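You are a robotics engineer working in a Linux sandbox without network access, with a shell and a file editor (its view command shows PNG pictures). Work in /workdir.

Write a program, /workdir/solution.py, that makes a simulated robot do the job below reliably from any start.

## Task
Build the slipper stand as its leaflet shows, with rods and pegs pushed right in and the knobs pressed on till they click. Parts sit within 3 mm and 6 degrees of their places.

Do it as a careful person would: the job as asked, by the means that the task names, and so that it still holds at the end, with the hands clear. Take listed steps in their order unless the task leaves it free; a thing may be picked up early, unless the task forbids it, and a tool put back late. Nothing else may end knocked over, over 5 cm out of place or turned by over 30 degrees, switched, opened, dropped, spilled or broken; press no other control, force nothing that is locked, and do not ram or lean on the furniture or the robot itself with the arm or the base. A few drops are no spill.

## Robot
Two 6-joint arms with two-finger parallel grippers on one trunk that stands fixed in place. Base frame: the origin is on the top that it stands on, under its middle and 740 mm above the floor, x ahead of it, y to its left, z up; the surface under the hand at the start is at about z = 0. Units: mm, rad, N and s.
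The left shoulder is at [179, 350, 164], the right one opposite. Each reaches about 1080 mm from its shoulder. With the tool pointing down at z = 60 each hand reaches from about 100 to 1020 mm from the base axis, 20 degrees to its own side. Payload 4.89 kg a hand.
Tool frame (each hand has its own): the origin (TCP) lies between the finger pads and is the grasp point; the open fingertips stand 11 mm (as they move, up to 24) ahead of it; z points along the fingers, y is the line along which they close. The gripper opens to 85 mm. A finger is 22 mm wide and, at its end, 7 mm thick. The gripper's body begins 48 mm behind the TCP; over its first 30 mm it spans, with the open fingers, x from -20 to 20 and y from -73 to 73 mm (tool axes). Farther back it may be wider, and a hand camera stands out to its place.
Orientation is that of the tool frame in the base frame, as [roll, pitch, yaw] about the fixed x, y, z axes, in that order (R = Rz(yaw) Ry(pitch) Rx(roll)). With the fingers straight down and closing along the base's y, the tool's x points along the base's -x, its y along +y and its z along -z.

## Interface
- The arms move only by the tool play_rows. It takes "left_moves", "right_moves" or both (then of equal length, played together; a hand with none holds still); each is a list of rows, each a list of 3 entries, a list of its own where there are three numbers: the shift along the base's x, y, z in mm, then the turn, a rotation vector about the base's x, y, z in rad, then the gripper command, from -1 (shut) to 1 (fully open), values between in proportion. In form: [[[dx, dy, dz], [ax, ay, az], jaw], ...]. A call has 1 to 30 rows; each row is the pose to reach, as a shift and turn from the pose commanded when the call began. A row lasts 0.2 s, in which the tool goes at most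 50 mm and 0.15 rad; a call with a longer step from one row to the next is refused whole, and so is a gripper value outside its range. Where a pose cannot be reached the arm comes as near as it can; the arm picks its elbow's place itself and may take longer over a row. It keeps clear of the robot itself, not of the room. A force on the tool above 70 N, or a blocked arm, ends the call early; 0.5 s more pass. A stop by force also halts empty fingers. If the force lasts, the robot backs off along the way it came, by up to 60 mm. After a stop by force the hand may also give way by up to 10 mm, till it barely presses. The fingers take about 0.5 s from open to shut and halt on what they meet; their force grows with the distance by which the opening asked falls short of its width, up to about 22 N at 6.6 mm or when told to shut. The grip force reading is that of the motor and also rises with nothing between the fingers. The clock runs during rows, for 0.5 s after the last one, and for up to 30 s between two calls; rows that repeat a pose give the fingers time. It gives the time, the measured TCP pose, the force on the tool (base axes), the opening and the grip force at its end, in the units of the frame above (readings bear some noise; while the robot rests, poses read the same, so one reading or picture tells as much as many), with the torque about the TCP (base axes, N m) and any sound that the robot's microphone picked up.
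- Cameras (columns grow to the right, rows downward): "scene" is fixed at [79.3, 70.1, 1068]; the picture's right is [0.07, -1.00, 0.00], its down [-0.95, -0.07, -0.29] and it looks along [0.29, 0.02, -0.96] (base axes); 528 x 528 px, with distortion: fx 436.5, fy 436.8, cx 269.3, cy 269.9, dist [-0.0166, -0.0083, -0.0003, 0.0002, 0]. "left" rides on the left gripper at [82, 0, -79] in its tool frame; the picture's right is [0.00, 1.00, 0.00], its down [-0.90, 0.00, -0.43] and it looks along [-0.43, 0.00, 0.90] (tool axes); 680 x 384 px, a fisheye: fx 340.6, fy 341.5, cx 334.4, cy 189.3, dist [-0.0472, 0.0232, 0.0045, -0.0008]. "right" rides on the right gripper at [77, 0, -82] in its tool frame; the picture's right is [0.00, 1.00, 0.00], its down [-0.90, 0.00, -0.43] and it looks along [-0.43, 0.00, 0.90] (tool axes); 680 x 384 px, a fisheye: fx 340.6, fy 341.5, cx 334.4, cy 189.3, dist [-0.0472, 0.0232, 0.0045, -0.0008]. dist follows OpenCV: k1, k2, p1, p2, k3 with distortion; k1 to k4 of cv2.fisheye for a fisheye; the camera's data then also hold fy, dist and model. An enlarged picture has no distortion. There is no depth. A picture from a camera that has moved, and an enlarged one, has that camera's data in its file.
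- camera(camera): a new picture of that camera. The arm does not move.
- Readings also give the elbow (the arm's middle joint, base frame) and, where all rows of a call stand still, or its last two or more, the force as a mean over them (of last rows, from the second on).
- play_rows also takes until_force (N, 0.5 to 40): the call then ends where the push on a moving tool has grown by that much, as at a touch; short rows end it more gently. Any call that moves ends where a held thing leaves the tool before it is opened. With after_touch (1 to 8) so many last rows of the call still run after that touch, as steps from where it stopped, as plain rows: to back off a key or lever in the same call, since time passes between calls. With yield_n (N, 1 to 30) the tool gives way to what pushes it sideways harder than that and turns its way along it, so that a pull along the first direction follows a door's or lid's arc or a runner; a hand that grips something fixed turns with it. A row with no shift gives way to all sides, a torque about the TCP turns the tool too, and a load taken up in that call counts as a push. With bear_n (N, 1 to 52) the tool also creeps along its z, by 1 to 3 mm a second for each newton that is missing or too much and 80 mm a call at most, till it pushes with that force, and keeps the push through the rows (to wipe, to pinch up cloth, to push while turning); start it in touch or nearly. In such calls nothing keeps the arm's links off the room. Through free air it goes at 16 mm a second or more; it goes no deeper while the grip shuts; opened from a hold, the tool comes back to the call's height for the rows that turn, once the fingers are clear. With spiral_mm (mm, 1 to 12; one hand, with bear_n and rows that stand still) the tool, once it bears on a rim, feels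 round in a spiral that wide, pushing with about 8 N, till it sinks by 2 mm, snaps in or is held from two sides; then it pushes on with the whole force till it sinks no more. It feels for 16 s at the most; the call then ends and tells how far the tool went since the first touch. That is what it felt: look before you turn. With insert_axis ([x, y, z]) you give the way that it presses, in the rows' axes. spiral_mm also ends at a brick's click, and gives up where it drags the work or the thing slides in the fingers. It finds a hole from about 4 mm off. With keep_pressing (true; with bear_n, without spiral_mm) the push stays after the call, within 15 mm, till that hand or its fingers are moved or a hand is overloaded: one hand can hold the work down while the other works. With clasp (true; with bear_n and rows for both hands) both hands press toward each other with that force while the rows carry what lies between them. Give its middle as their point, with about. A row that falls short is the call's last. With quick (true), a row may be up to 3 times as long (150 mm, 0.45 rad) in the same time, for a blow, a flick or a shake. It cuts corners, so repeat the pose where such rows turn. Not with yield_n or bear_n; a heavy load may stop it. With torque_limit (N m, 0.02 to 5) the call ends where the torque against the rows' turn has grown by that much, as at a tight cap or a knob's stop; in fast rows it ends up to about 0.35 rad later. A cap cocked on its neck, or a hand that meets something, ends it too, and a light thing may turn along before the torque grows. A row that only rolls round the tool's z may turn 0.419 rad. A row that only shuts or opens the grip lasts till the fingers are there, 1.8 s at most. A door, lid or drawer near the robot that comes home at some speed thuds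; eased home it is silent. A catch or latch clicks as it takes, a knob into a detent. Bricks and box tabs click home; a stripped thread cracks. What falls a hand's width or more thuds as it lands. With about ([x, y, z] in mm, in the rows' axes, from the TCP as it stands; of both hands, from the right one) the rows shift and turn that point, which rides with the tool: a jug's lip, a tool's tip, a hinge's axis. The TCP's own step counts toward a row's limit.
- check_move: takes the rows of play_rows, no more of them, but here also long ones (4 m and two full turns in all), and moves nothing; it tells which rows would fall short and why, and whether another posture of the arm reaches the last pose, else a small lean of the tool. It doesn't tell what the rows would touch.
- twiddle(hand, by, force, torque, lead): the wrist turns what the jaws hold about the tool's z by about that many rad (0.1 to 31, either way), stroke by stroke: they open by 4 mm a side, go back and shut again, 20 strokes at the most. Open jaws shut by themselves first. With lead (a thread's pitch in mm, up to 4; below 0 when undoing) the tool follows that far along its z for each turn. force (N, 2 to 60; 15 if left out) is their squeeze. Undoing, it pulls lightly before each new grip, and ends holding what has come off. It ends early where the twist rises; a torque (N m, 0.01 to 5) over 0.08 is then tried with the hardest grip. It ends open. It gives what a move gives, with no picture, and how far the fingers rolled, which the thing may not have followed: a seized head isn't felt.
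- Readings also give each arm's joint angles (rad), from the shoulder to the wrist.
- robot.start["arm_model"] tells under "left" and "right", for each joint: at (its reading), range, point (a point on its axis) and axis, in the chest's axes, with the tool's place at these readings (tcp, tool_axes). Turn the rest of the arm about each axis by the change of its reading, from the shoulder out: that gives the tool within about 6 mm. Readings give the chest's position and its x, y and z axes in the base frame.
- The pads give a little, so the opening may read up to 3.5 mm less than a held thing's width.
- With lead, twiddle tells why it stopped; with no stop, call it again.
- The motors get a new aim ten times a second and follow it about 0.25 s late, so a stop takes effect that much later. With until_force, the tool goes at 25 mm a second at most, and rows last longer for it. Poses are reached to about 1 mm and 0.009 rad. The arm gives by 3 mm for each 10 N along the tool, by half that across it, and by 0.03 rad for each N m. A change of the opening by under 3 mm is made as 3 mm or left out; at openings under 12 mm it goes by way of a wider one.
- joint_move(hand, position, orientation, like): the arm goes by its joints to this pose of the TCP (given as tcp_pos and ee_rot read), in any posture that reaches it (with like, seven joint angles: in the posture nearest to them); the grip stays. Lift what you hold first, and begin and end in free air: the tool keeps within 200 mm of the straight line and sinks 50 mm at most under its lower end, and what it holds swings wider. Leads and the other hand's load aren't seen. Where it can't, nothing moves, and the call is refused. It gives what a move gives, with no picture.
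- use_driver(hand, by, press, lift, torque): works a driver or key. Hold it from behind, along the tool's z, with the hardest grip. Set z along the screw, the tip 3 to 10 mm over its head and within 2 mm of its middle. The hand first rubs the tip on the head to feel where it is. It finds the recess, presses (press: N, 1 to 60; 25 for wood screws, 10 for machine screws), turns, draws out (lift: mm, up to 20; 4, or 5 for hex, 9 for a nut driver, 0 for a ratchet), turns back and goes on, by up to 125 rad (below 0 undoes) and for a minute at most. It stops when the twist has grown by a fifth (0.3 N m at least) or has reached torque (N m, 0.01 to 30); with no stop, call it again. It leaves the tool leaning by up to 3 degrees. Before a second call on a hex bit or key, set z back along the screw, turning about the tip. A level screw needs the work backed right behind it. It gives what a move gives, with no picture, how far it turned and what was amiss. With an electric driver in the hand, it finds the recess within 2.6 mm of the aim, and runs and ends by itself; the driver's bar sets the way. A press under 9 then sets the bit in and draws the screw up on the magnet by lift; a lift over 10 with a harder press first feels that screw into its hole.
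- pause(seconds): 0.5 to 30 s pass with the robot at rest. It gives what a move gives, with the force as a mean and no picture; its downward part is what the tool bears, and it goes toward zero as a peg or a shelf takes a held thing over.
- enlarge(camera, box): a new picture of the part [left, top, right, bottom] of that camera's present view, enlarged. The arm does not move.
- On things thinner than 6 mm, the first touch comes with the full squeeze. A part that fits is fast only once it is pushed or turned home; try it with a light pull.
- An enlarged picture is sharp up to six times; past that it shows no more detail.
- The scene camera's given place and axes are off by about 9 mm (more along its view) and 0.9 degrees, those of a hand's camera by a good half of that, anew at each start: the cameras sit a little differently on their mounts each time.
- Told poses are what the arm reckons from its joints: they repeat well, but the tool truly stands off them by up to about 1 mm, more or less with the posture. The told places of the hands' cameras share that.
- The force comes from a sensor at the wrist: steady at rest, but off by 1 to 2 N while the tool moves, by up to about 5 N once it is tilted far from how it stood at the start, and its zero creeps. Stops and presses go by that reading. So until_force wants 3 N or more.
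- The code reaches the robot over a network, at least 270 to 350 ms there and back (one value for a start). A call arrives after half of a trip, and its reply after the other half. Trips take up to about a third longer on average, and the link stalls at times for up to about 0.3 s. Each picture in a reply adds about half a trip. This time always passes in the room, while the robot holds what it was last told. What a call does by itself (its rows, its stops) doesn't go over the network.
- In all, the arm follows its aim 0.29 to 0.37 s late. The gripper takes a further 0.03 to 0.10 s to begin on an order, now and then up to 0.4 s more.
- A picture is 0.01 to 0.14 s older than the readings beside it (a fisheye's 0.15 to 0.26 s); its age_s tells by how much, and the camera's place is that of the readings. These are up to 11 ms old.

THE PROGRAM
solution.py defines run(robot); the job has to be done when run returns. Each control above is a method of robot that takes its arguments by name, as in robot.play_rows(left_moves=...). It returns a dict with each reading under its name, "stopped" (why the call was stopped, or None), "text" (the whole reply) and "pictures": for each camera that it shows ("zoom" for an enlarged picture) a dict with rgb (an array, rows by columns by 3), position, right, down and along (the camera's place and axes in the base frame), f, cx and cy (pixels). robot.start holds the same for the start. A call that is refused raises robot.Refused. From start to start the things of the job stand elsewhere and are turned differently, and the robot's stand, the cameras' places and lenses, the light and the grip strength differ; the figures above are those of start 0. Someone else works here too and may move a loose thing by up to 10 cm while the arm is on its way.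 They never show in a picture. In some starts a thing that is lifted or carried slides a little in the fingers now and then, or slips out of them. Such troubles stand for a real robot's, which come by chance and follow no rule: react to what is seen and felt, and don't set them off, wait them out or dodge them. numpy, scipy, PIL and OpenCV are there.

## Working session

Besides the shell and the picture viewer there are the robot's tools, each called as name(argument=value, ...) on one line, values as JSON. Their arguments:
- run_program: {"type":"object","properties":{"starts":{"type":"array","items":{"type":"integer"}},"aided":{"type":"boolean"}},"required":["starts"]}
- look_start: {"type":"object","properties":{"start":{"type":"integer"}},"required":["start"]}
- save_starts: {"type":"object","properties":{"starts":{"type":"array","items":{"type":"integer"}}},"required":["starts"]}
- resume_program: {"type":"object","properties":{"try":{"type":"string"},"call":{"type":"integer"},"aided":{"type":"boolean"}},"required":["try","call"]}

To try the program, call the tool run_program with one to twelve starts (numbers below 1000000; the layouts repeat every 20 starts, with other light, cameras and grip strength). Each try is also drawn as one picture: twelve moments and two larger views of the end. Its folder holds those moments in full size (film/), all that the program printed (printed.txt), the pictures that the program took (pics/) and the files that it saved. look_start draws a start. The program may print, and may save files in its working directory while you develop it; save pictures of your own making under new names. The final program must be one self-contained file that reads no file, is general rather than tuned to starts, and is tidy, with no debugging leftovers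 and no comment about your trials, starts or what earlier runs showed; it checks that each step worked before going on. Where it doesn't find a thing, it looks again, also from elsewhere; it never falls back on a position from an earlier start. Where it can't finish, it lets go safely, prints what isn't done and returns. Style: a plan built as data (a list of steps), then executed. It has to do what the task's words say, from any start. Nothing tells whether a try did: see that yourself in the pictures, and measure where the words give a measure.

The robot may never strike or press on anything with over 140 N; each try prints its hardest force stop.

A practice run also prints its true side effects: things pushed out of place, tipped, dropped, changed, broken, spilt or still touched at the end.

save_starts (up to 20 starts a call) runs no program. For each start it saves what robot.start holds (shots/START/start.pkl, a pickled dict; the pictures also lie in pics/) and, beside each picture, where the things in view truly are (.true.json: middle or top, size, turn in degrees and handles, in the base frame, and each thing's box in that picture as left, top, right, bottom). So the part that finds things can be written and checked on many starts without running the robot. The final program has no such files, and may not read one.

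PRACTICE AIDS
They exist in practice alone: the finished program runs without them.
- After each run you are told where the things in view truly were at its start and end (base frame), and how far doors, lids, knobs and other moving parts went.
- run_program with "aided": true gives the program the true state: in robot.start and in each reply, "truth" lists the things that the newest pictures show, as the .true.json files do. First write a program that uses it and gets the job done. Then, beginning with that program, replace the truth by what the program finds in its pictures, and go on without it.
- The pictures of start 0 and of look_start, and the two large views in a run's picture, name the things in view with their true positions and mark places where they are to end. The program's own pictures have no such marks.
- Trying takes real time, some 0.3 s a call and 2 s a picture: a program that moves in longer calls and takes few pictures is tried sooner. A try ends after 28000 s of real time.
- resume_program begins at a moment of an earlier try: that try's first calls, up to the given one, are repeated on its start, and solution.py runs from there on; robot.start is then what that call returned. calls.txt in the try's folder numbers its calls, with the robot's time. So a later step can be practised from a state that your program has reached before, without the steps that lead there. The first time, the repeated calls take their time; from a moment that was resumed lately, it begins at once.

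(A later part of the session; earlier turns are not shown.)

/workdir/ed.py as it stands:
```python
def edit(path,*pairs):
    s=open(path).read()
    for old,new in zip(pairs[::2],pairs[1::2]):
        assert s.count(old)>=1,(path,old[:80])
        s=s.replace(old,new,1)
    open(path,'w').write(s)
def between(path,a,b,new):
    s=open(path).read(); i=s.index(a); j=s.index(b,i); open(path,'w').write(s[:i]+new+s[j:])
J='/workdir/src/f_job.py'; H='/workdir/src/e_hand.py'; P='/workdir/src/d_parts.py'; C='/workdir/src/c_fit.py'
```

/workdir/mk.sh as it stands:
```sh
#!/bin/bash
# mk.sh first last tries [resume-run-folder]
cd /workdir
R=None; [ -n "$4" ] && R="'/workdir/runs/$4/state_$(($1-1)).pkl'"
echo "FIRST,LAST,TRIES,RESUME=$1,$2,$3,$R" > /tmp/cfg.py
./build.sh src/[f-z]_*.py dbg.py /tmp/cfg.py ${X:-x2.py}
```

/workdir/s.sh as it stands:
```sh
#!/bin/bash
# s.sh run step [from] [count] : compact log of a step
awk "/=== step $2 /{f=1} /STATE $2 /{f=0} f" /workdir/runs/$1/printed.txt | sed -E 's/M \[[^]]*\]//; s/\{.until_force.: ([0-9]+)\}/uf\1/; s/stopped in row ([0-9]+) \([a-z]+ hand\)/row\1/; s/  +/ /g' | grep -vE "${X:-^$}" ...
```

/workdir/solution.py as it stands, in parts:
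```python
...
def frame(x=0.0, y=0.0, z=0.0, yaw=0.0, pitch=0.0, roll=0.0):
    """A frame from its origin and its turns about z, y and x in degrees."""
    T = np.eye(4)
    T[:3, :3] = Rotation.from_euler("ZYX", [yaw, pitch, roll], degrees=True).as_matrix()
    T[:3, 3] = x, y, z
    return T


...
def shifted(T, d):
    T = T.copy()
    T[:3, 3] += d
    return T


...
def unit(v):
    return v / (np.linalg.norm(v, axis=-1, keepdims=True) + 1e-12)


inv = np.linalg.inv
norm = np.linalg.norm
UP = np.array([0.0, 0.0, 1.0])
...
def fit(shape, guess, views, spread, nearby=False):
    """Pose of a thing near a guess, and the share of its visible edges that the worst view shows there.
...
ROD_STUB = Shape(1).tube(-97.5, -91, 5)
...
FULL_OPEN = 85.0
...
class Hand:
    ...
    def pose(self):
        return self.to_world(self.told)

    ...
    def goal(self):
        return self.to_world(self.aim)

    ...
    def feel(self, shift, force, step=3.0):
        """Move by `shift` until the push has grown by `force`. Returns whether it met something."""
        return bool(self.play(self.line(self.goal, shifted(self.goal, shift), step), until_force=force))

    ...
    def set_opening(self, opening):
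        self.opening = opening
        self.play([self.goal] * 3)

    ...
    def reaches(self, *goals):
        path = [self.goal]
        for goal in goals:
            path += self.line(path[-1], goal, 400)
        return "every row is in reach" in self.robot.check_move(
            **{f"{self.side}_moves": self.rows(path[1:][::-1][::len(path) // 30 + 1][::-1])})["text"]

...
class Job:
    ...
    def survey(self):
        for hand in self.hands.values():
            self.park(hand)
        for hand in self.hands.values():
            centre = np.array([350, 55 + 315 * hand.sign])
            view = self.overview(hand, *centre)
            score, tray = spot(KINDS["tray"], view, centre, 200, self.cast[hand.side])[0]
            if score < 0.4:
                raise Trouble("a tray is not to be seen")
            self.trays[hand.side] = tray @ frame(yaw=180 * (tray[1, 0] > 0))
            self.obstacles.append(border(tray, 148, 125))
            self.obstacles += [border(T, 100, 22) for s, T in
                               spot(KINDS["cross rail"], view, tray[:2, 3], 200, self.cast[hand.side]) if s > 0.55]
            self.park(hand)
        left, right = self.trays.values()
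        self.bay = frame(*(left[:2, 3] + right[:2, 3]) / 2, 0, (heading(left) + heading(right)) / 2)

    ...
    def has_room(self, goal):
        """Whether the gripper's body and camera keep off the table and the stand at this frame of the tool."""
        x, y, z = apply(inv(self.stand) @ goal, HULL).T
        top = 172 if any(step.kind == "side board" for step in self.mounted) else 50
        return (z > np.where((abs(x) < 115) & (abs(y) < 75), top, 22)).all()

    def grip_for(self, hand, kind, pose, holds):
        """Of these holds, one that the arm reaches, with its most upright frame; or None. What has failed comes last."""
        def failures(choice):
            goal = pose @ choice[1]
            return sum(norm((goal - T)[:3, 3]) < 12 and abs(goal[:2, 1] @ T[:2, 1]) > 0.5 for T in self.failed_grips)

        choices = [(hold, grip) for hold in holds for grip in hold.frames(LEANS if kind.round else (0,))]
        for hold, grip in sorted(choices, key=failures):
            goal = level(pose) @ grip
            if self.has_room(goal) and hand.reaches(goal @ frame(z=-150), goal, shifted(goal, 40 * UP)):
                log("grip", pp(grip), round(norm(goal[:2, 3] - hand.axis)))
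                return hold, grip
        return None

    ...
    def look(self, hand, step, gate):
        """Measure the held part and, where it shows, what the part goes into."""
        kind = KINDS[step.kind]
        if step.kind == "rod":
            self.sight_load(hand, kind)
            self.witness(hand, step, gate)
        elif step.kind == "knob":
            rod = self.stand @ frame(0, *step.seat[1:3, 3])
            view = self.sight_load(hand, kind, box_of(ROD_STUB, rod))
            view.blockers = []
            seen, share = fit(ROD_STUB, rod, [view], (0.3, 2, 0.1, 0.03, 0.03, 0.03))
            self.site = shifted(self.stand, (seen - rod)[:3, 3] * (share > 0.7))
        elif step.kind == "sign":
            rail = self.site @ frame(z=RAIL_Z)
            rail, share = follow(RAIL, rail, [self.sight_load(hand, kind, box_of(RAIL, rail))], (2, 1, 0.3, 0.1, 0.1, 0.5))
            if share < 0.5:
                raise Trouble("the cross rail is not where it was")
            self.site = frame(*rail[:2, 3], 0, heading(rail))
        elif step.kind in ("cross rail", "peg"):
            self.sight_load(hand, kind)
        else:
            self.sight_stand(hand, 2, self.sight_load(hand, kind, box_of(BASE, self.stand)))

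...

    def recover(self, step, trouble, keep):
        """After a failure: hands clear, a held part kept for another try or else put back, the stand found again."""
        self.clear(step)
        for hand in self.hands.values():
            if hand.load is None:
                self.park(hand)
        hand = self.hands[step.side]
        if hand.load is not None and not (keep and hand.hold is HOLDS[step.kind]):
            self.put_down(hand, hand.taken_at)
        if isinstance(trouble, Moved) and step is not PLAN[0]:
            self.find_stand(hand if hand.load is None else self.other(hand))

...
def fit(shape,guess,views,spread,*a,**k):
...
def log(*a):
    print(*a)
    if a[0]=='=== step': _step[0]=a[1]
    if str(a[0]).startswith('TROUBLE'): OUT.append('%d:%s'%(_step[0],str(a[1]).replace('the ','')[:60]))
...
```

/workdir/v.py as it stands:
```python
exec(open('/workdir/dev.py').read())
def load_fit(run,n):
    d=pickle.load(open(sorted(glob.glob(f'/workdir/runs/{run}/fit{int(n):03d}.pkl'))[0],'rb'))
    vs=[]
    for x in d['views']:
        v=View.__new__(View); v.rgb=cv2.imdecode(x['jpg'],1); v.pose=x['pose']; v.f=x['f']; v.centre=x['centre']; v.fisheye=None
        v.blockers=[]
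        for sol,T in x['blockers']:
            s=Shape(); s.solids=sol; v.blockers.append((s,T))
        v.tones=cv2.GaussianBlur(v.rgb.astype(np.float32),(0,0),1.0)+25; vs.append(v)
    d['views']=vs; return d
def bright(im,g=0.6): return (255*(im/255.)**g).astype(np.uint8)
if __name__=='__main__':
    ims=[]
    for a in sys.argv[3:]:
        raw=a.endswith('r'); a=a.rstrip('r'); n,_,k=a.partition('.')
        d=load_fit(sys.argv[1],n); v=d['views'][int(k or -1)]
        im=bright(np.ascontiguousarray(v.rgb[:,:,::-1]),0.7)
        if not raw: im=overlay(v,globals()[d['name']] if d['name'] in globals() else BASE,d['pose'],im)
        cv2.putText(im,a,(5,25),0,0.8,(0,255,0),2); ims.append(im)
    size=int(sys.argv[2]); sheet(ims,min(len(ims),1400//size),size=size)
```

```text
                                                                                                                                                                                                                                                                                                                                                                                                                                                                                                                                                                                                                                                                                                                                                                                                                                                                                                                                                                                                                                                                                                                                                                                                                                                                                                                                                                                                                                                                                                                                                                                                                                                                           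                                                                                                                                                                                                                                                                                                                                                                                                                                                                                                                
['11:left hand was stopped: out of reach', '11:left hand was stopped: out of reach', '11:left hand was stopped: out of reach', '11:left hand was stopped: out of reach', '11:left hand was stopped: out of reach', '11:it found no way there; nothing moved', '11:left hand was stopped: out of reach', '11:it found no way there; nothing moved', '11:left hand was stopped: out of reach', 'GAVE UP']

start 30: the program ran to its end; ended at 967 s after 554 calls; force stops 0; side effects: none; picture: runs/036_start30/film.png
truly, at the start (base frame, mm): slipper stand base middle [364.0, 156.0, 12.0], turned -84.0 degrees; heel plate middle [409.0, 391.0, 20.0], turned -90.0 degrees; cross rail middle [389.0, -179.0, 20.0], turned -90.0 degrees; slipper sign middle [458.0, -119.0, 22.0], turned -90.0 degrees; side board middle [404.0, 563.0, 86.0], turned -90.0 degrees; brass rod middle [278.0, -181.0, 22.0], turned 0.0 degrees; locking peg middle [284.0, 371.0, 22.0], turned -179.0 degrees; side board middle [404.0, 503.0, 86.0], turned -90.0 degrees; brass rod middle [323.0, -181.0, 22.0], turned 0.0 degrees; locking peg middle [459.0, -259.0, 22.0], turned -172.0 degrees; rod knob middle [285.0, 534.0, 22.0], turned 0.0 degrees; rod knob middle [285.0, 464.0, 22.0], turned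 1.0 degrees; slipper stand leaflet middle [592.0, 137.0, 133.0], turned -90.0 degrees; rod tray middle [370.0, -179.0, 10.0], turned -90.0 degrees; board tray middle [369.0, 451.0, 11.0], turned -90.0 degrees
truly, at the end (base frame, mm): slipper stand base middle [380.0, 139.0, 12.0], turned -88.0 degrees; heel plate middle [380.0, 139.0, 33.0], turned -89.0 degrees; cross rail middle [380.0, 138.0, 141.0], turned -88.0 degrees; slipper sign middle [380.0, 138.0, 155.0], turned -88.0 degrees; side board middle [377.0, 220.0, 88.0], turned -88.0 degrees; brass rod middle [434.0, 139.0, 115.0], turned 3.0 degrees; locking peg middle [376.0, 229.0, 152.0], turned 2.0 degrees; side board middle [383.0, 58.0, 88.0], turned -88.0 degrees; brass rod middle [326.0, 135.0, 115.0], turned 3.0 degrees; locking peg middle [383.0, 49.0, 152.0], turned -178.0 degrees; rod knob middle [321.0, 237.0, 115.0], turned 3.0 degrees; rod knob middle [429.0, 241.0, 115.0], turned -177.0 degrees; board tray middle [369.0, 451.0, 11.0], turned -90.0 degrees; rod tray middle [370.0, -179.0, 10.0], turned -90.0 degrees; slipper stand leaflet middle [592.0, 137.0, 133.0], turned -90.0 degrees
                                                                                                                                                                                                                                                                                                                                                                                                                                                                                                                                                                                                                                                                                                                                                                                                                                                                                                                                                                                                                                                                                                                                                                                                                                                        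                                                                                                                                                                                                                                                                                                                                                                                                                                                                                                                                                                                                                                                                                                                                                                                                                                                                                                                                                                                                                                                                                                                                                                                                                                                                                                                                        
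[]

start 31: the program ran to its end; ended at 1015 s after 585 calls; force stops 0; side effects: none; picture: runs/036_start31/film.png
truly, at the start (base frame, mm): slipper stand base middle [233.0, 54.0, 12.0], turned -134.0 degrees; heel plate middle [423.0, 324.0, 20.0], turned -90.0 degrees; cross rail middle [398.0, -246.0, 20.0], turned -90.0 degrees; slipper sign middle [469.0, -186.0, 22.0], turned -90.0 degrees; side board middle [419.0, 496.0, 86.0], turned -90.0 degrees; brass rod middle [288.0, -248.0, 22.0], turned 0.0 degrees; locking peg middle [298.0, 304.0, 22.0], turned -180.0 degrees; side board middle [419.0, 436.0, 86.0], turned -90.0 degrees; brass rod middle [333.0, -248.0, 22.0], turned 0.0 degrees; locking peg middle [468.0, -326.0, 22.0], turned -172.0 degrees; rod knob middle [300.0, 467.0, 22.0], turned 0.0 degrees; rod knob middle [300.0, 397.0, 22.0], turned 0.0 degrees; slipper stand leaflet middle [604.0, 68.0, 133.0], turned -90.0 degrees; board tray middle [383.0, 384.0, 11.0], turned -90.0 degrees; rod tray middle [380.0, -246.0, 10.0], turned -90.0 degrees
truly, at the end (base frame, mm): slipper stand base middle [402.0, 70.0, 12.0], turned -86.0 degrees; heel plate middle [403.0, 70.0, 33.0], turned -86.0 degrees; cross rail middle [403.0, 69.0, 141.0], turned -86.0 degrees; slipper sign middle [403.0, 70.0, 155.0], turned -86.0 degrees; side board middle [396.0, 150.0, 88.0], turned -86.0 degrees; brass rod middle [457.0, 71.0, 115.0], turned 4.0 degrees; locking peg middle [396.0, 159.0, 152.0], turned -177.0 degrees; side board middle [408.0, -11.0, 88.0], turned -86.0 degrees; brass rod middle [349.0, 63.0, 115.0], turned 4.0 degrees; locking peg middle [409.0, -21.0, 152.0], turned 5.0 degrees; rod knob middle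 [341.0, 165.0, 115.0], turned 4.0 degrees; rod knob middle [449.0, 173.0, 115.0], turned 4.0 degrees; board tray middle [384.0, 384.0, 11.0], turned -90.0 degrees; rod tray middle [380.0, -246.0, 10.0], turned -90.0 degrees
                                                                                                                                                                                                                                                                                                                                                                                                                                                                                                                                                                                                                                                                                                                                                                                                                                                                                                                                                                                                                                                                                                                                                                                                                                                                                                                                                                                                                                                                                                                                                                                                                                                                                                                                                                                                                                                                                                                                                                                                                                                                                                                                                                                                                                                               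                                                                                                                                                                                                                                                                                                     
['0:base is not where it was']

start 32: the program ran to its end; ended at 962 s after 560 calls; force stops 0; side effects: none; picture: runs/036_start32/film.png
truly, at the start (base frame, mm): slipper stand base middle [242.0, -7.0, 12.0], turned -43.0 degrees; heel plate middle [409.0, 260.0, 20.0], turned -86.0 degrees; cross rail middle [427.0, -310.0, 20.0], turned -86.0 degrees; slipper sign middle [493.0, -246.0, 22.0], turned -86.0 degrees; side board middle [392.0, 431.0, 86.0], turned -86.0 degrees; brass rod middle [317.0, -321.0, 22.0], turned 4.0 degrees; locking peg middle [286.0, 231.0, 22.0], turned -175.0 degrees; side board middle [396.0, 371.0, 86.0], turned -86.0 degrees; brass rod middle [362.0, -317.0, 22.0], turned 4.0 degrees; locking peg middle [503.0, -385.0, 22.0], turned -168.0 degrees; rod knob middle [276.0, 393.0, 22.0], turned 4.0 degrees; rod knob middle [280.0, 323.0, 22.0], turned 4.0 degrees; slipper stand leaflet middle [609.0, 18.0, 133.0], turned -86.0 degrees; blue plug middle [571.0, -697.0, 8.0], turned -90.0 degrees; rod tray middle [409.0, -312.0, 10.0], turned -86.0 degrees; board tray middle [365.0, 317.0, 11.0], turned -86.0 degrees
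truly, at the end (base frame, mm): slipper stand base middle [398.0, 11.0, 12.0], turned -87.0 degrees; heel plate middle [398.0, 10.0, 33.0], turned -87.0 degrees; cross rail middle [399.0, 11.0, 141.0], turned -88.0 degrees; slipper sign middle [399.0, 11.0, 155.0], turned -88.0 degrees; side board middle [395.0, 92.0, 88.0], turned -87.0 degrees; brass rod middle [346.0, 5.0, 115.0], turned 3.0 degrees; locking peg middle [395.0, 101.0, 152.0], turned 2.0 degrees; side board middle [403.0, -70.0, 88.0], turned -87.0 degrees; brass rod middle [453.0, 10.0, 115.0], turned 3.0 degrees; locking peg middle [403.0, -79.0, 152.0], turned 2.0 degrees; rod knob middle [341.0, 108.0, 115.0], turned -177.0 degrees; rod knob middle [449.0, 113.0, 115.0], turned 3.0 degrees; board tray middle [365.0, 317.0, 11.0], turned -86.0 degrees; rod tray middle [409.0, -312.0, 10.0], turned -86.0 degrees
                                                                                                                                                                                                                                                                                                                                                                                                                                                                                                                                                                                                                                                                                                                                                                                                                                                                                                                                                                                                                                                                                                                                                                                                                                                                                                                                                                                                                                                                                                                                                             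                                                                                                                                                                                                                                                                                                                                                                                                                                                                                                                                                                                                                                                                                                                                                                                                                                                                                                                                                                                                                                   
[]

start 33: the program ran to its end; ended at 949 s after 575 calls; force stops 0; side effects: none; picture: runs/036_start33/film.png
truly, at the start (base frame, mm): slipper stand base middle [296.0, 48.0, 12.0], turned -94.0 degrees; heel plate middle [365.0, 274.0, 20.0], turned -90.0 degrees; cross rail middle [344.0, -296.0, 20.0], turned -90.0 degrees; slipper sign middle [414.0, -236.0, 22.0], turned -90.0 degrees; side board middle [360.0, 446.0, 86.0], turned -90.0 degrees; brass rod middle [234.0, -299.0, 22.0], turned 0.0 degrees; locking peg middle [240.0, 254.0, 22.0], turned -179.0 degrees; side board middle [360.0, 386.0, 86.0], turned -90.0 degrees; brass rod middle [279.0, -299.0, 22.0], turned 0.0 degrees; locking peg middle [415.0, -376.0, 22.0], turned -172.0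 degrees; rod knob middle [241.0, 416.0, 22.0], turned 0.0 degrees; rod knob middle [241.0, 346.0, 22.0], turned 1.0 degrees; slipper stand leaflet middle [548.0, 19.0, 133.0], turned -90.0 degrees; rod tray middle [326.0, -296.0, 10.0], turned -90.0 degrees; board tray middle [325.0, 334.0, 11.0], turned -90.0 degrees
truly, at the end (base frame, mm): slipper stand base middle [335.0, 19.0, 12.0], turned -90.0 degrees; heel plate middle [334.0, 19.0, 33.0], turned -90.0 degrees; cross rail middle [335.0, 19.0, 141.0], turned -90.0 degrees; slipper sign middle [335.0, 20.0, 155.0], turned -90.0 degrees; side board middle [335.0, 100.0, 88.0], turned -90.0 degrees; brass rod middle [389.0, 16.0, 115.0], turned 180.0 degrees; locking peg middle [336.0, 109.0, 152.0], turned 180.0 degrees; side board middle [335.0, -62.0, 88.0], turned -90.0 degrees; brass rod middle [282.0, 17.0, 115.0], turned 0.0 degrees; locking peg middle [335.0, -71.0, 152.0], turned -1.0 degrees; rod knob middle [282.0, 119.0, 115.0], turned 180.0 degrees; rod knob middle [390.0, 119.0, 115.0], turned 180.0 degrees; board tray middle [325.0, 334.0, 11.0], turned -90.0 degrees; rod tray middle [326.0, -296.0, 10.0], turned -90.0 degrees; slipper stand leaflet middle [548.0, 19.0, 133.0], turned -90.0 degrees
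                                                                                                                                                                                                                                                                                                                                                                                                                                                                                                                                                                                                                                                                                                                                                                                                                                                                                                                                                                                                                                                                                                                                                                                                                                                                                                                                                                                                                                                                                                                                                                                                                                                                                                                                                                                                                                                                                                                                                                                                                                                                                                                                                                                                                                                                                                                                                                                                                                                                                                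                                                                                                
[]
```

```bash
cd /workdir; awk '/=== step 11 /{f=1} f' runs/036_start29/printed.txt | head -42 | cut -c1-420; echo; grep -E "^grip" runs/036_start29/printed.txt
```

```text
=== step 11 left peg
   #495 r n12  [379.5, -329.7, 329.5] F [0.4, 0.2, -0.1] M [-0.05, 0.04, 0.0] w 84.8 
   #496 l n3  [365.3, 432.6, 422.5] F [0.7, -0.2, -0.9] M [0.04, 0.15, 0.01] w 0.0 
found peg [(0.73, '(217.0 343.5 22.3|y91.7 p0.0 r0.0)')]
   #498 l n5  [281.4, 344.3, 244.1] F [0.2, 0.0, -0.5] M [0.01, 0.06, 0.03] w 0.0 
   #500 l n6  [331.2, 290.0, 215.3] F [-0.9, 0.3, -0.1] M [-0.04, -0.08, 0.05] w 0.0 
   fit223 PEG (218.5 345.1 21.7|y89.0 p-0.0 r0.0) 0.95
   fit224 PEG~ (218.5 345.1 21.7|y89.0 p-0.1 r0.0) 0.95
   fit225 PEG~ (218.6 345.1 21.7|y88.9 p-0.1 r0.0) 0.95
grip (6.5 -3.6 14.4|y-0.0 p0.0 r-166.0) 176
   #506 l n16  [231.4, 352.1, 79.9] F [0.3, 0.2, -0.1] M [-0.02, 0.07, 0.03] w 26.9 
   fit226 PEG (218.5 345.1 21.8|y89.0 p0.2 r-0.0) 0.95
   #508 l n1  [227.6, 351.9, 65.1] F [0.2, -0.1, 0.0] M [0.03, 0.06, 0.03] w 26.9 
   #509 l n7 {'until_force': 5} [220.6, 351.5, 36.4] F [0.2, 0.6, 0.1] M [-0.07, 0.04, 0.05] w 26.9 
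   fit227 PEG (218.6 344.9 21.9|y89.0 p0.4 r0.0) 0.96
   #511 l n3  [220.6, 351.5, 36.3] F [0.4, 0.5, 0.1] M [-0.06, 0.08, 0.05] w 14.7 
width 14.7 force [0.4 0.5 0.1]
   #512 l n4  [220.5, 351.7, 68.7] F [0.3, 0.0, -0.9] M [0.03, 0.08, 0.0] w 14.7 left hand out of reach, approached as far as the arm can: row 4 (row 4: the arm would meet the robot's body; short by 7.0 mm and 0.0 rad)
left peg: the left hand was stopped: out of reach
TROUBLE the left hand was stopped: out of reach
=== step 11 left peg
settle False [0.1 0.  0. ]
   #516 l n10  [220.6, 351.7, 68.7] F [0.3, -0.2, -0.9] M [0.05, 0.09, -0.01] w 14.7 left hand out of reach, approached as far as the arm can: row 1 (row 1: the arm would meet the robot's body; short by 40.0 mm and 0.0 rad)
left peg: the left hand was stopped: out of reach
TROUBLE the left hand was stopped: out of reach
settle False [0. 0. 0.]
   #520 l n9  [220.8, 351.6, 69.6] F [0.3, -0.1, -0.6] M [0.04, 0.07, 0.0] w 14.7 left hand out of reach, approached as far as the arm can: row 1 (row 1: the arm would meet the robot's body; short by 39.0 mm and 0.0 rad)
left peg: the left hand was stopped: out of reach
TROUBLE in recovery the left hand was stopped: out of reach
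=== step 11 left peg
settle False [0. 0. 0.]
   #522 l n10  [220.7, 351.6, 69.5] F [0.3, 0.0, -1.0] M [0.02, 0.09, 0.0] w 14.7 left hand out of reach, approached as far as the arm can: row 1 (row 1: the arm would meet the robot's body; short by 40.0 mm and 0.0 rad)
left peg: the left hand was stopped: out of reach
TROUBLE the left hand was stopped: out of reach
=== step 11 left peg
settle False [0. 0. 0.]
   #526 l n10  [220.5, 351.6, 70.4] F [0.2, 0.0, -0.8] M [0.02, 0.06, -0.01] w 14.7 left hand out of reach, approached as far as the arm can: row 1 (row 1: the arm would meet the robot's body; short by 39.0 mm and 0.0 rad)
left peg: the left hand was stopped: out of reach
TROUBLE the left hand was stopped: out of reach
settle False [-0.1  0.  -0.1]
left peg: it found no way there; nothing moved
TROUBLE in recovery it found no way there; nothing moved

grip (0.0 0.0 32.8|y-0.0 p0.0 r180.0) 289
grip (0.0 0.0 137.3|y-0.0 p0.0 r180.0) 285
grip (0.0 0.0 137.3|y-0.0 p0.0 r180.0) 304
grip (96.0 6.2 11.6|y0.0 p0.0 r152.0) 189
grip (96.0 1.8 13.0|y-0.0 p0.0 r172.0) 223
grip (0.0 4.9 13.5|y-90.0 p-20.0 r180.0) 166
grip (-3.0 0.0 15.0|y180.0 p0.0 r180.0) 267
grip (0.0 3.5 13.9|y-90.0 p-14.0 r-180.0) 187
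grip (-3.0 0.0 15.0|y180.0 p0.0 r180.0) 266
grip (0.0 0.0 22.3|y-0.0 p0.0 r180.0) 332
grip (6.5 0.0 14.8|y-0.0 p0.0 r180.0) 348
grip (6.5 -3.6 14.4|y-0.0 p0.0 r-166.0) 176
```

```bash
cd /workdir; X='^ fit' W=170 ./s.sh 036_start28 6 28 62
```

```text
 #302 l n3 [444.6, 354.5, 30.2] F [-0.1, 0.3, 0.4] w 21.2 
width 21.2 force [-0.1 0.3 0.4]
 #303 l n5 [444.7, 354.6, 69.5] F [0.1, 0.3, -0.5] w 21.2 
width 21.2 force [-0.1 0.2 -0.1] [-0.02 -0.01 -0.01] load (-3.1 0.0 15.5|y180.0 p0.0 r180.0)
 #305 l n10 [484.4, 240.1, 131.4] F [-0.4, 0.2, -0.2] w 21.2 
 #307 r n12 [446.9, -32.9, 158.4] F [1.1, -0.7, -0.1] w 0.0 
 #308 r n5 uf5 [446.6, -32.7, 133.3] F [0.3, -0.4, -0.4] w 0.0 
 #309 r n5 uf4 [448.5, -19.1, 133.1] F [0.3, -0.6, -0.4] w 0.0 
prop (115.3 54.0 133.1|y0.0 p-0.3 r-179.9)
load (-2.9 -0.2 13.3|y180.0 p0.2 r180.0) 0.9
 #311 l n2 [483.1, 218.9, 128.9] F [-0.3, 0.6, -0.2] w 21.2 
load (-2.8 -0.2 13.2|y180.0 p0.3 r-180.0) 1.0
 #313 l n2 uf5 [473.7, 216.4, 128.8] F [0.1, 0.1, 0.0] w 21.2 
 #314 l n1 uf5 [475.5, 212.2, 127.9] F [-0.3, 0.5, -0.4] w 21.2 
lined (-117.0 54.2 114.7|y0.2 p-0.1 r0.2) [-104.47 54.26 114.77]
 #315 l n3 uf5 [475.2, 208.5, 129.0] F [0.1, 0.2, -0.3] w 21.2 row3: TOUCH
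part (-113.3 54.4 115.8|y0.3 p0.2 r0.3) 13.8
aside [-0.1 0.01 0. ]
 #317 l n5 {'bear_n': 10, 'spiral_mm': 3, 'insert_axis': [-0.1314870222743169, -0.9913178919869414, 0.0]} [474.6, 206.3, 126.7] F [0.9, 8.5, -0.6] w 21.2 the left tool we
spiral (-111.1 53.9 113.5|y0.2 p0.4 r-0.6) 11.6
 #318 l n3 uf15 [477.4, 220.2, 127.4] F [0.0, -0.4, -0.1] w 21.2 
settle False [ 0.65 -2.33 0.7 ]
load (-2.8 -0.2 13.2|y179.9 p0.3 r180.0) 0.93
 #321 l n2 [482.8, 218.6, 128.3] F [-0.3, 0.3, -0.2] w 21.2 
load (-2.7 -0.2 13.1|y179.9 p0.4 r180.0) 0.95
 #323 l n2 uf5 [473.3, 216.4, 130.4] F [0.6, 0.4, -0.4] w 21.2 
 #324 l n1 uf5 [475.1, 212.2, 130.3] F [0.0, 0.3, -0.2] w 21.2 
lined (-117.0 54.0 117.2|y0.1 p-0.2 r-0.0) [-104.49 54.05 117.25]
 #325 l n3 uf5 [474.5, 208.0, 130.2] F [0.2, 0.7, -0.1] w 21.2 row3: TOUCH
part (-112.7 54.0 117.1|y0.1 p-0.3 r-0.0) 13.2
aside [-0.32 0.04 -0.4 ]
 #327 l n5 {'bear_n': 10, 'spiral_mm': 3, 'insert_axis': [-0.1314870222743169, -0.9913178919869414, 0.0]} [476.0, 205.2, 131.7] F [0.3, 9.1, -2.5] w 21.2 the left tool we
spiral (-110.3 56.1 118.6|y0.2 p0.4 r1.1) 10.8
 #328 l n3 uf15 [478.5, 219.7, 132.7] F [0.0, 0.2, -0.5] w 21.2 
settle False [ 0.24 -2.53 1. ]
load (-2.8 -0.2 13.2|y179.9 p0.4 r180.0) 1.0
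 #331 l n2 [482.9, 219.2, 128.6] F [0.0, -0.1, -0.7] w 21.2 
load (-2.8 -0.2 13.2|y179.9 p0.4 r180.0) 0.95
 #333 l n2 uf5 [473.5, 215.8, 127.0] F [0.4, 0.2, -0.4] w 21.2 
 #334 l n1 uf5 [475.6, 212.6, 127.4] F [0.2, 0.3, -0.6] w 21.2 
lined (-117.5 54.6 114.2|y0.2 p-0.1 r0.1) [-104.97 54.64 114.22]
 #335 l n3 uf5 [474.2, 207.5, 127.3] F [-0.1, 0.6, -0.8] w 21.2 row3: TOUCH
part (-112.2 53.9 114.1|y0.2 p-0.1 r0.1) 12.7
aside [-0.21 0.03 -0.6 ]
 #337 l n5 {'bear_n': 10, 'spiral_mm': 3, 'insert_axis': [-0.1314870222743169, -0.9913178919869414, 0.0]} [473.6, 204.9, 130.6] F [1.4, 8.5, -1.6] w 21.2 the left tool we
spiral (-109.7 53.5 117.4|y0.2 p0.5 r-0.5) 10.2
 #338 l n3 uf15 [476.1, 220.5, 130.9] F [0.0, 0.5, -0.2] w 21.2 
settle False [ 0.16 -2.04 0.3 ]
back knob: the knob does not go in
TROUBLE the knob does not go in
 #342 l n4 uf15 [478.8, 240.9, 131.0] F [0.0, 0.5, -0.1] w 21.2 
 #343 r n3 [448.0, -21.1, 133.1] F [0.3, -0.3, -0.5] w 8.0 
 #344 r n17 uf15 [447.9, -21.3, 230.2] F [0.4, 0.0, -0.7] w 8.0 
settle False [-0.52 -1.49 0.67]
 #346 r n14 [379.3, -330.2, 330.2] F [0.3, -0.3, -0.1] w 8.0 
=== step 6 back knob
 #347 l n7 [484.6, 239.3, 128.7] F [0.5, 0.4, -0.1] w 21.2 
 #349 r n12 [446.1, -33.6, 158.3] F [0.1, -0.5, 0.3] w 0.0 
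 #350 r n5 uf5 [446.8, -33.6, 132.7] F [0.6, -0.6, 0.3] w 0.0 
 #351 r n5 uf4 [448.2, -19.7, 132.4] F [0.2, -1.4, -0.6] w 0.0 
prop (115.9 53.8 132.4|y-0.1 p0.0 r179.9)
load (-2.7 -0.2 13.2|y179.9 p0.5 r180.0) 0.95
```

```bash
cd /workdir; X='^ fit' W=170 ./s.sh 036_start28 6 88 40; grep -E "ROD_STUB" runs/036_start28/printed.txt | head -20; grep -E "spiral_mm" runs/036_start28/printed.txt | cut -c150-520
```

```text
prop (115.9 53.8 132.4|y-0.1 p0.0 r179.9)
load (-2.7 -0.2 13.2|y179.9 p0.5 r180.0) 0.95
 #353 l n2 [482.0, 218.8, 128.4] F [0.2, 0.8, -0.6] w 21.2 
load (-2.7 -0.2 13.1|y179.9 p0.5 r180.0) 0.9
 #355 l n1 uf5 [480.2, 215.3, 128.4] F [0.2, 0.4, -0.1] w 21.2 
 #356 l n1 uf5 [481.0, 211.4, 128.3] F [0.1, 0.5, -0.1] w 21.2 
lined (-117.1 53.8 115.1|y0.0 p0.1 r0.2) [-104.57 53.82 115.12]
 #357 l n3 uf5 [479.1, 197.6, 129.0] F [0.0, 0.3, -0.4] w 21.2 
part (-103.1 53.8 115.8|y0.0 p0.1 r0.2) 3.6
 #358 l n3 [479.2, 196.9, 128.9] F [0.3, 0.9, -0.5] w 21.2 
sq 0.1 1.1 -105.1 False
 #359 l n3 [479.4, 196.4, 128.8] F [0.4, 3.0, -0.4] w 21.2 
sq -0.0 3.1 -104.6 False
 #360 l n3 [478.8, 195.4, 129.0] F [0.8, 6.2, -0.2] w 21.2 
sq -0.4 6.0 -103.5 False
 #361 l n3 [478.5, 195.4, 129.0] F [1.4, 8.9, -0.2] w 21.2 
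sq -1.0 8.7 -103.5 False
 #362 l n3 [478.7, 195.4, 129.0] F [1.6, 12.1, -0.5] w 21.2 
sq -1.1 12.4 -103.5 False
 #363 l n3 [479.1, 195.2, 129.0] F [2.1, 14.7, -0.4] w 21.2 
sq -1.0 15.1 -103.4 False
 #364 l n3 [478.8, 194.4, 129.3] F [2.4, 17.0, 0.2] w 21.2 heard: snap
sq -0.9 17.9 -102.5 True
 #365 l n3 [478.6, 194.4, 129.5] F [0.5, 2.1, -0.1] w 21.2 
 #366 l n3 [478.6, 194.4, 129.5] F [-0.1, 0.3, -0.2] w 36.4 
 #367 l n2 [478.0, 194.9, 189.4] F [0.3, -0.1, -0.3] w 36.4 
 #368 r n3 [447.3, -30.9, 203.1] F [0.4, -0.4, -0.7] w 0.0 
settle False [-0.09 -0.49 0.4 ]
 #370 r n14 [379.9, -330.0, 330.1] F [0.3, -0.2, -0.6] w 0.0 
 #371 l n15 [367.7, 105.6, 302.8] F [1.1, 0.0, -1.5] w 85.2 
is back knob (-1.0 0.2 0.2|y-0.0 p-0.1 r-0.0) 0.72 True
   fit184 ROD_STUB (464.6 95.1 115.4|y-97.6 p0.0 r-0.0) 1.00
   fit186 ROD_STUB (457.9 95.9 115.4|y-97.6 p0.0 r0.0) 0.92
   fit188 ROD_STUB (464.0 95.1 115.4|y-97.6 p0.0 r-0.0) 1.00
   fit190 ROD_STUB (457.6 96.0 115.4|y-97.6 p0.0 r0.0) 0.75
   fit192 ROD_STUB (464.1 95.1 115.4|y-97.6 p0.0 r-0.0) 1.00
   fit194 ROD_STUB (457.5 96.0 115.4|y-97.6 p0.0 r0.0) 0.83
   fit196 ROD_STUB (463.7 95.2 115.4|y-97.6 p-0.0 r0.0) 1.00
   fit198 ROD_STUB (463.7 95.2 115.4|y-97.6 p0.0 r-0.0) 1.00
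   fit214 ROD_STUB (357.2 108.8 115.4|y-97.8 p0.0 r-0.0) 1.00
   fit216 ROD_STUB (350.4 109.7 115.4|y-97.7 p0.0 r0.0) 0.92
   fit218 ROD_STUB (361.0 108.3 115.4|y-97.8 p0.0 r-0.0) 0.50
   fit220 ROD_STUB (349.9 109.8 115.4|y-97.7 p0.0 r0.0) 1.00
   fit222 ROD_STUB (355.7 109.0 115.4|y-97.8 p0.0 r0.0) 1.00
   fit224 ROD_STUB (355.3 109.0 115.4|y-97.8 p-0.0 r-0.0) 1.00
eft tool went since the first touch: [1.3, -1.0, -0.1] / stopped in row 5 (left hand): it sank and bears again, or is held from two sides; the commanded pose is now the measured one
M [-0.02, -0.03, 0.03] w 21.2 the left tool went since the first touch: [-0.3, -1.2, -1.4]
M [0.14, 0.01, 0.03] w 21.2 the left tool went since the first touch: [1.2, -1.6, 1.4]
M [0.11, 0.01, 0.04] w 21.2 the left tool went since the first touch: [-0.5, -0.8, 2.6]
 M [0.0, -0.01, 0.03] w 21.2 the left tool went since the first touch: [-0.6, -1.3, 0.6]
 M [0.09, 0.02, 0.05] w 21.2 the left tool went since the first touch: [-0.5, -1.3, -1.5]
```

```bash
cd /workdir; for r in runs/036_*; do echo -n "$r: "; grep -cE "spiral_mm" $r/printed.txt | tr '\n' ' '; awk '/=== step 6 /{f=1} /STATE 7 /{f=0} f' $r/printed.txt | grep -E "^lined|^part" | sed -E 's/\|[^)]*\)//; s/\[.*//; s/lined/L/; s/part/P/' | tr '\n' ' ' | cut -c1-260; echo; done
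```

```text
runs/036_start23: 2 L (-117.9 53.9 115.5  P (-103.3 54.4 115.5 3.8 L (-117.2 -54.2 115.6  P (-108.7 -53.5 115.8 9.2 P (-103.6 -53.0 117.1 4.1 

runs/036_start24: 0 L (-117.2 53.7 115.7  P (-104.2 53.4 115.3 4.7 L (-117.4 -53.9 115.8  P (-107.7 -54.5 115.4 8.2 P (-103.7 -54.9 114.5 4.2 

runs/036_start25: 3 L (-116.4 54.1 115.7  P (-103.9 54.3 115.7 4.4 L (-118.2 -53.6 115.3  P (-113.8 -54.0 115.0 14.3 L (-117.0 -54.2 117.1  P (-112.9 -54.1 117.3 13.4 

runs/036_start26: 4 L (-117.7 53.2 116.0  P (-114.2 53.2 116.0 14.7 L (-118.2 53.7 117.2  P (-103.2 53.9 117.0 3.7 L (-117.7 -54.2 115.4  P (-103.7 -54.3 115.3 4.2 

runs/036_start27: 0 L (-117.2 53.5 115.6  P (-104.0 54.0 115.4 4.5 L (-117.6 -53.6 115.6  P (-103.6 -53.7 115.6 4.1 

runs/036_start28: 6 L (-117.0 54.2 114.7  P (-113.3 54.4 115.8 13.8 L (-117.0 54.0 117.2  P (-112.7 54.0 117.1 13.2 L (-117.5 54.6 114.2  P (-112.2 53.9 114.1 12.7 L (-117.1 53.8 115.1  P (-103.1 53.8 115.8 3.6 L (-117.9 -54.1 115.8  P (-113.1 -54.0 115.6 13.6 L (-117.9 -53.3 117

runs/036_start29: 1 L (-118.4 53.5 115.2  P (-102.5 53.2 115.1 3.0 L (-118.2 -53.9 114.6  P (-103.5 -54.2 115.5 4.0 

runs/036_start30: 2 L (-117.9 53.8 115.8  P (-103.2 54.0 115.4 3.7 L (-117.5 -53.3 114.7  P (-103.9 -53.4 115.0 4.4 

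runs/036_start31: 1 L (-118.2 53.3 115.2  P (-103.2 53.8 115.8 3.7 L (-118.2 -54.6 115.3  P (-102.8 -54.2 115.5 3.3 

runs/036_start32: 1 L (-118.0 53.8 114.8  P (-103.1 53.9 115.1 3.6 L (-117.4 -54.1 115.6  P (-103.7 -54.5 115.3 4.2 

runs/036_start33: 2 L (-117.7 54.1 114.9  P (-103.0 54.9 115.1 3.5 L (-117.3 -54.2 115.2  P (-109.1 -54.0 115.6 9.6 

runs/036_start34: 2 L (-117.5 54.4 115.5  P (-103.7 53.8 115.6 4.2 L (-117.5 -54.0 115.5  P (-103.5 -54.6 115.5 4.0 
```

```bash
cd /workdir; python v.py 036_start28 420 fit184 fit186 fit198 fit216 fit218 fit220; for r in runs/036_*; do echo -n "$r: "; grep ROD_STUB $r/printed.txt | awk '{gsub(/\(/,"",$3); printf "%s/%s ", $3, $NF}'; echo; done
```

```text
runs/036_start23: 413.8/1.00 413.9/1.00 306.4/1.00 306.4/1.00 
runs/036_start24: 452.6/1.00 452.7/1.00 345.4/1.00 345.4/1.00 
runs/036_start25: 397.2/1.00 397.1/1.00 288.2/1.00 292.6/0.92 286.4/1.00 291.3/0.92 
runs/036_start26: 423.6/1.00 417.1/0.83 422.7/1.00 422.5/1.00 315.6/1.00 309.2/0.50 
runs/036_start27: 409.2/1.00 408.9/1.00 301.2/1.00 301.3/1.00 
runs/036_start28: 464.6/1.00 457.9/0.92 464.0/1.00 457.6/0.75 464.1/1.00 457.5/0.83 463.7/1.00 463.7/1.00 357.2/1.00 350.4/0.92 361.0/0.50 349.9/1.00 355.7/1.00 355.3/1.00 
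runs/036_start29: 370.1/1.00 370.2/1.00 261.2/1.00 261.0/1.00 
runs/036_start30: 434.1/1.00 434.3/1.00 325.6/1.00 325.8/1.00 
runs/036_start31: 455.0/1.00 454.9/1.00 347.5/1.00 347.7/1.00 
runs/036_start32: 450.2/1.00 445.1/1.00 450.3/1.00 344.2/1.00 339.1/0.50 
runs/036_start33: 386.5/1.00 386.5/1.00 280.2/1.00 280.0/0.92 
runs/036_start34: 332.9/1.00 332.9/1.00 223.9/0.92 224.0/0.92 Traceback (most recent call last):
  File "/workdir/v.py", line 17, in <module>
    d=load_fit(sys.argv[1],n); v=d['views'][int(k or -1)]
  File "/workdir/v.py", line 3, in load_fit
    d=pickle.load(open(sorted(glob.glob(f'/workdir/runs/{run}/fit{int(n):03d}.pkl'))[0],'rb'))
                                                                  ~~~^^^
ValueError: invalid literal for int() with base 10: 'fit184'
```

View /tmp/m.png

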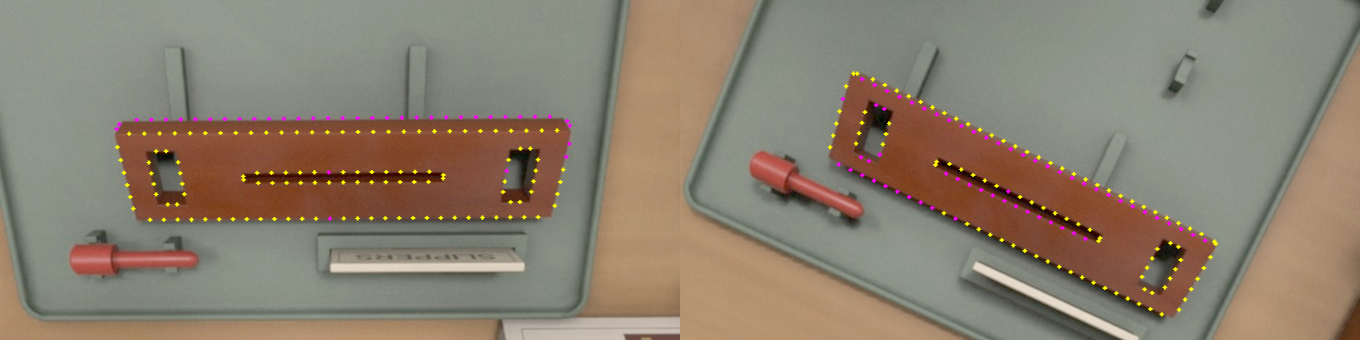

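```bash
cd /workdir; python v.py 036_start28 420 184 186 198 216 218 220
```

```text
(no output)
```

View /tmp/m.png

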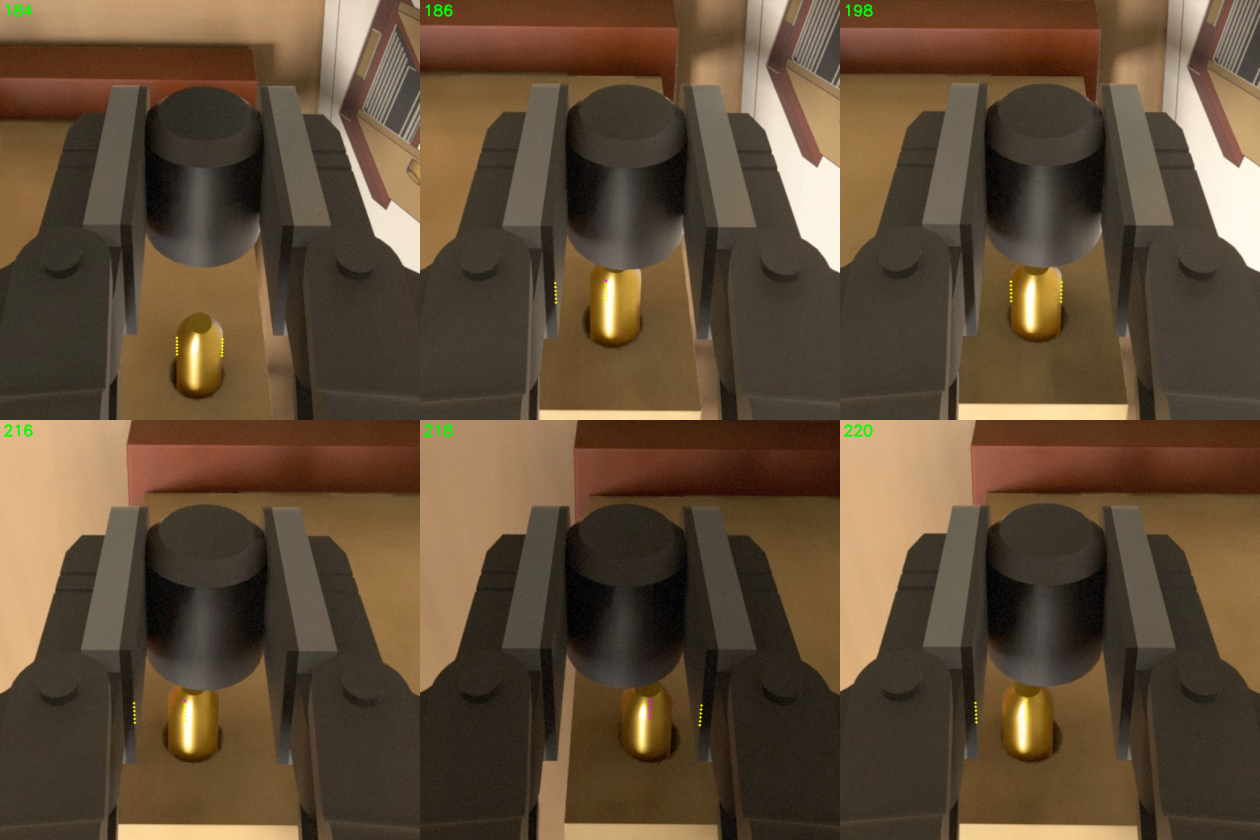

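```bash
cd /workdir; cat > /tmp/e.py <<'EOF'
from ed import *
edit(J,
'''            seen, share = fit(ROD_STUB, rod, [view], (0.3, 2, 0.1, 0.03, 0.03, 0.03))
            self.site = shifted(self.stand, (seen - rod)[:3, 3] * (share > 0.7))
''','''            seen, share = fit(ROD_STUB, rod, [view], (0.3, 0.8, 0.1, 0.03, 0.03, 0.03))
            log("stub", (inv(rod) @ seen)[:3, 3], share)
            if share > 0.7 and norm((seen - rod)[:3, 3]) < 3:
                self.site = shifted(self.stand, (seen - rod)[:3, 3])
''',
'''            if self.has_room(goal) and hand.reaches(goal @ frame(z=-150), goal, shifted(goal, 40 * UP)):
''','''            nearer = shifted(goal, np.r_[6 * unit(hand.axis - goal[:2, 3]), 0])
            if self.has_room(goal) and hand.reaches(nearer @ frame(z=-150), nearer, shifted(nearer, 45 * UP)):
''')
between(J,'''        for hand in self.hands.values():
            if hand.load is None and hand.pose[2, 3] < 220:''','''    def recover(''','''        for hand in self.hands.values():
            if hand.pose[2, 3] < 180:
                if hand.load is None:
                    hand.set_opening(min(FULL_OPEN, hand.width + 8))
                hand.feel(-50 * hand.goal[:3, 2], 15, 6)
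                hand.feel(UP * (230 - hand.pose[2, 3]), 15, 6)

''')
EOF
python /tmp/e.py; ./mk.sh 0 14 3; python -m py_compile solution.py
```

```text
(no output)
```

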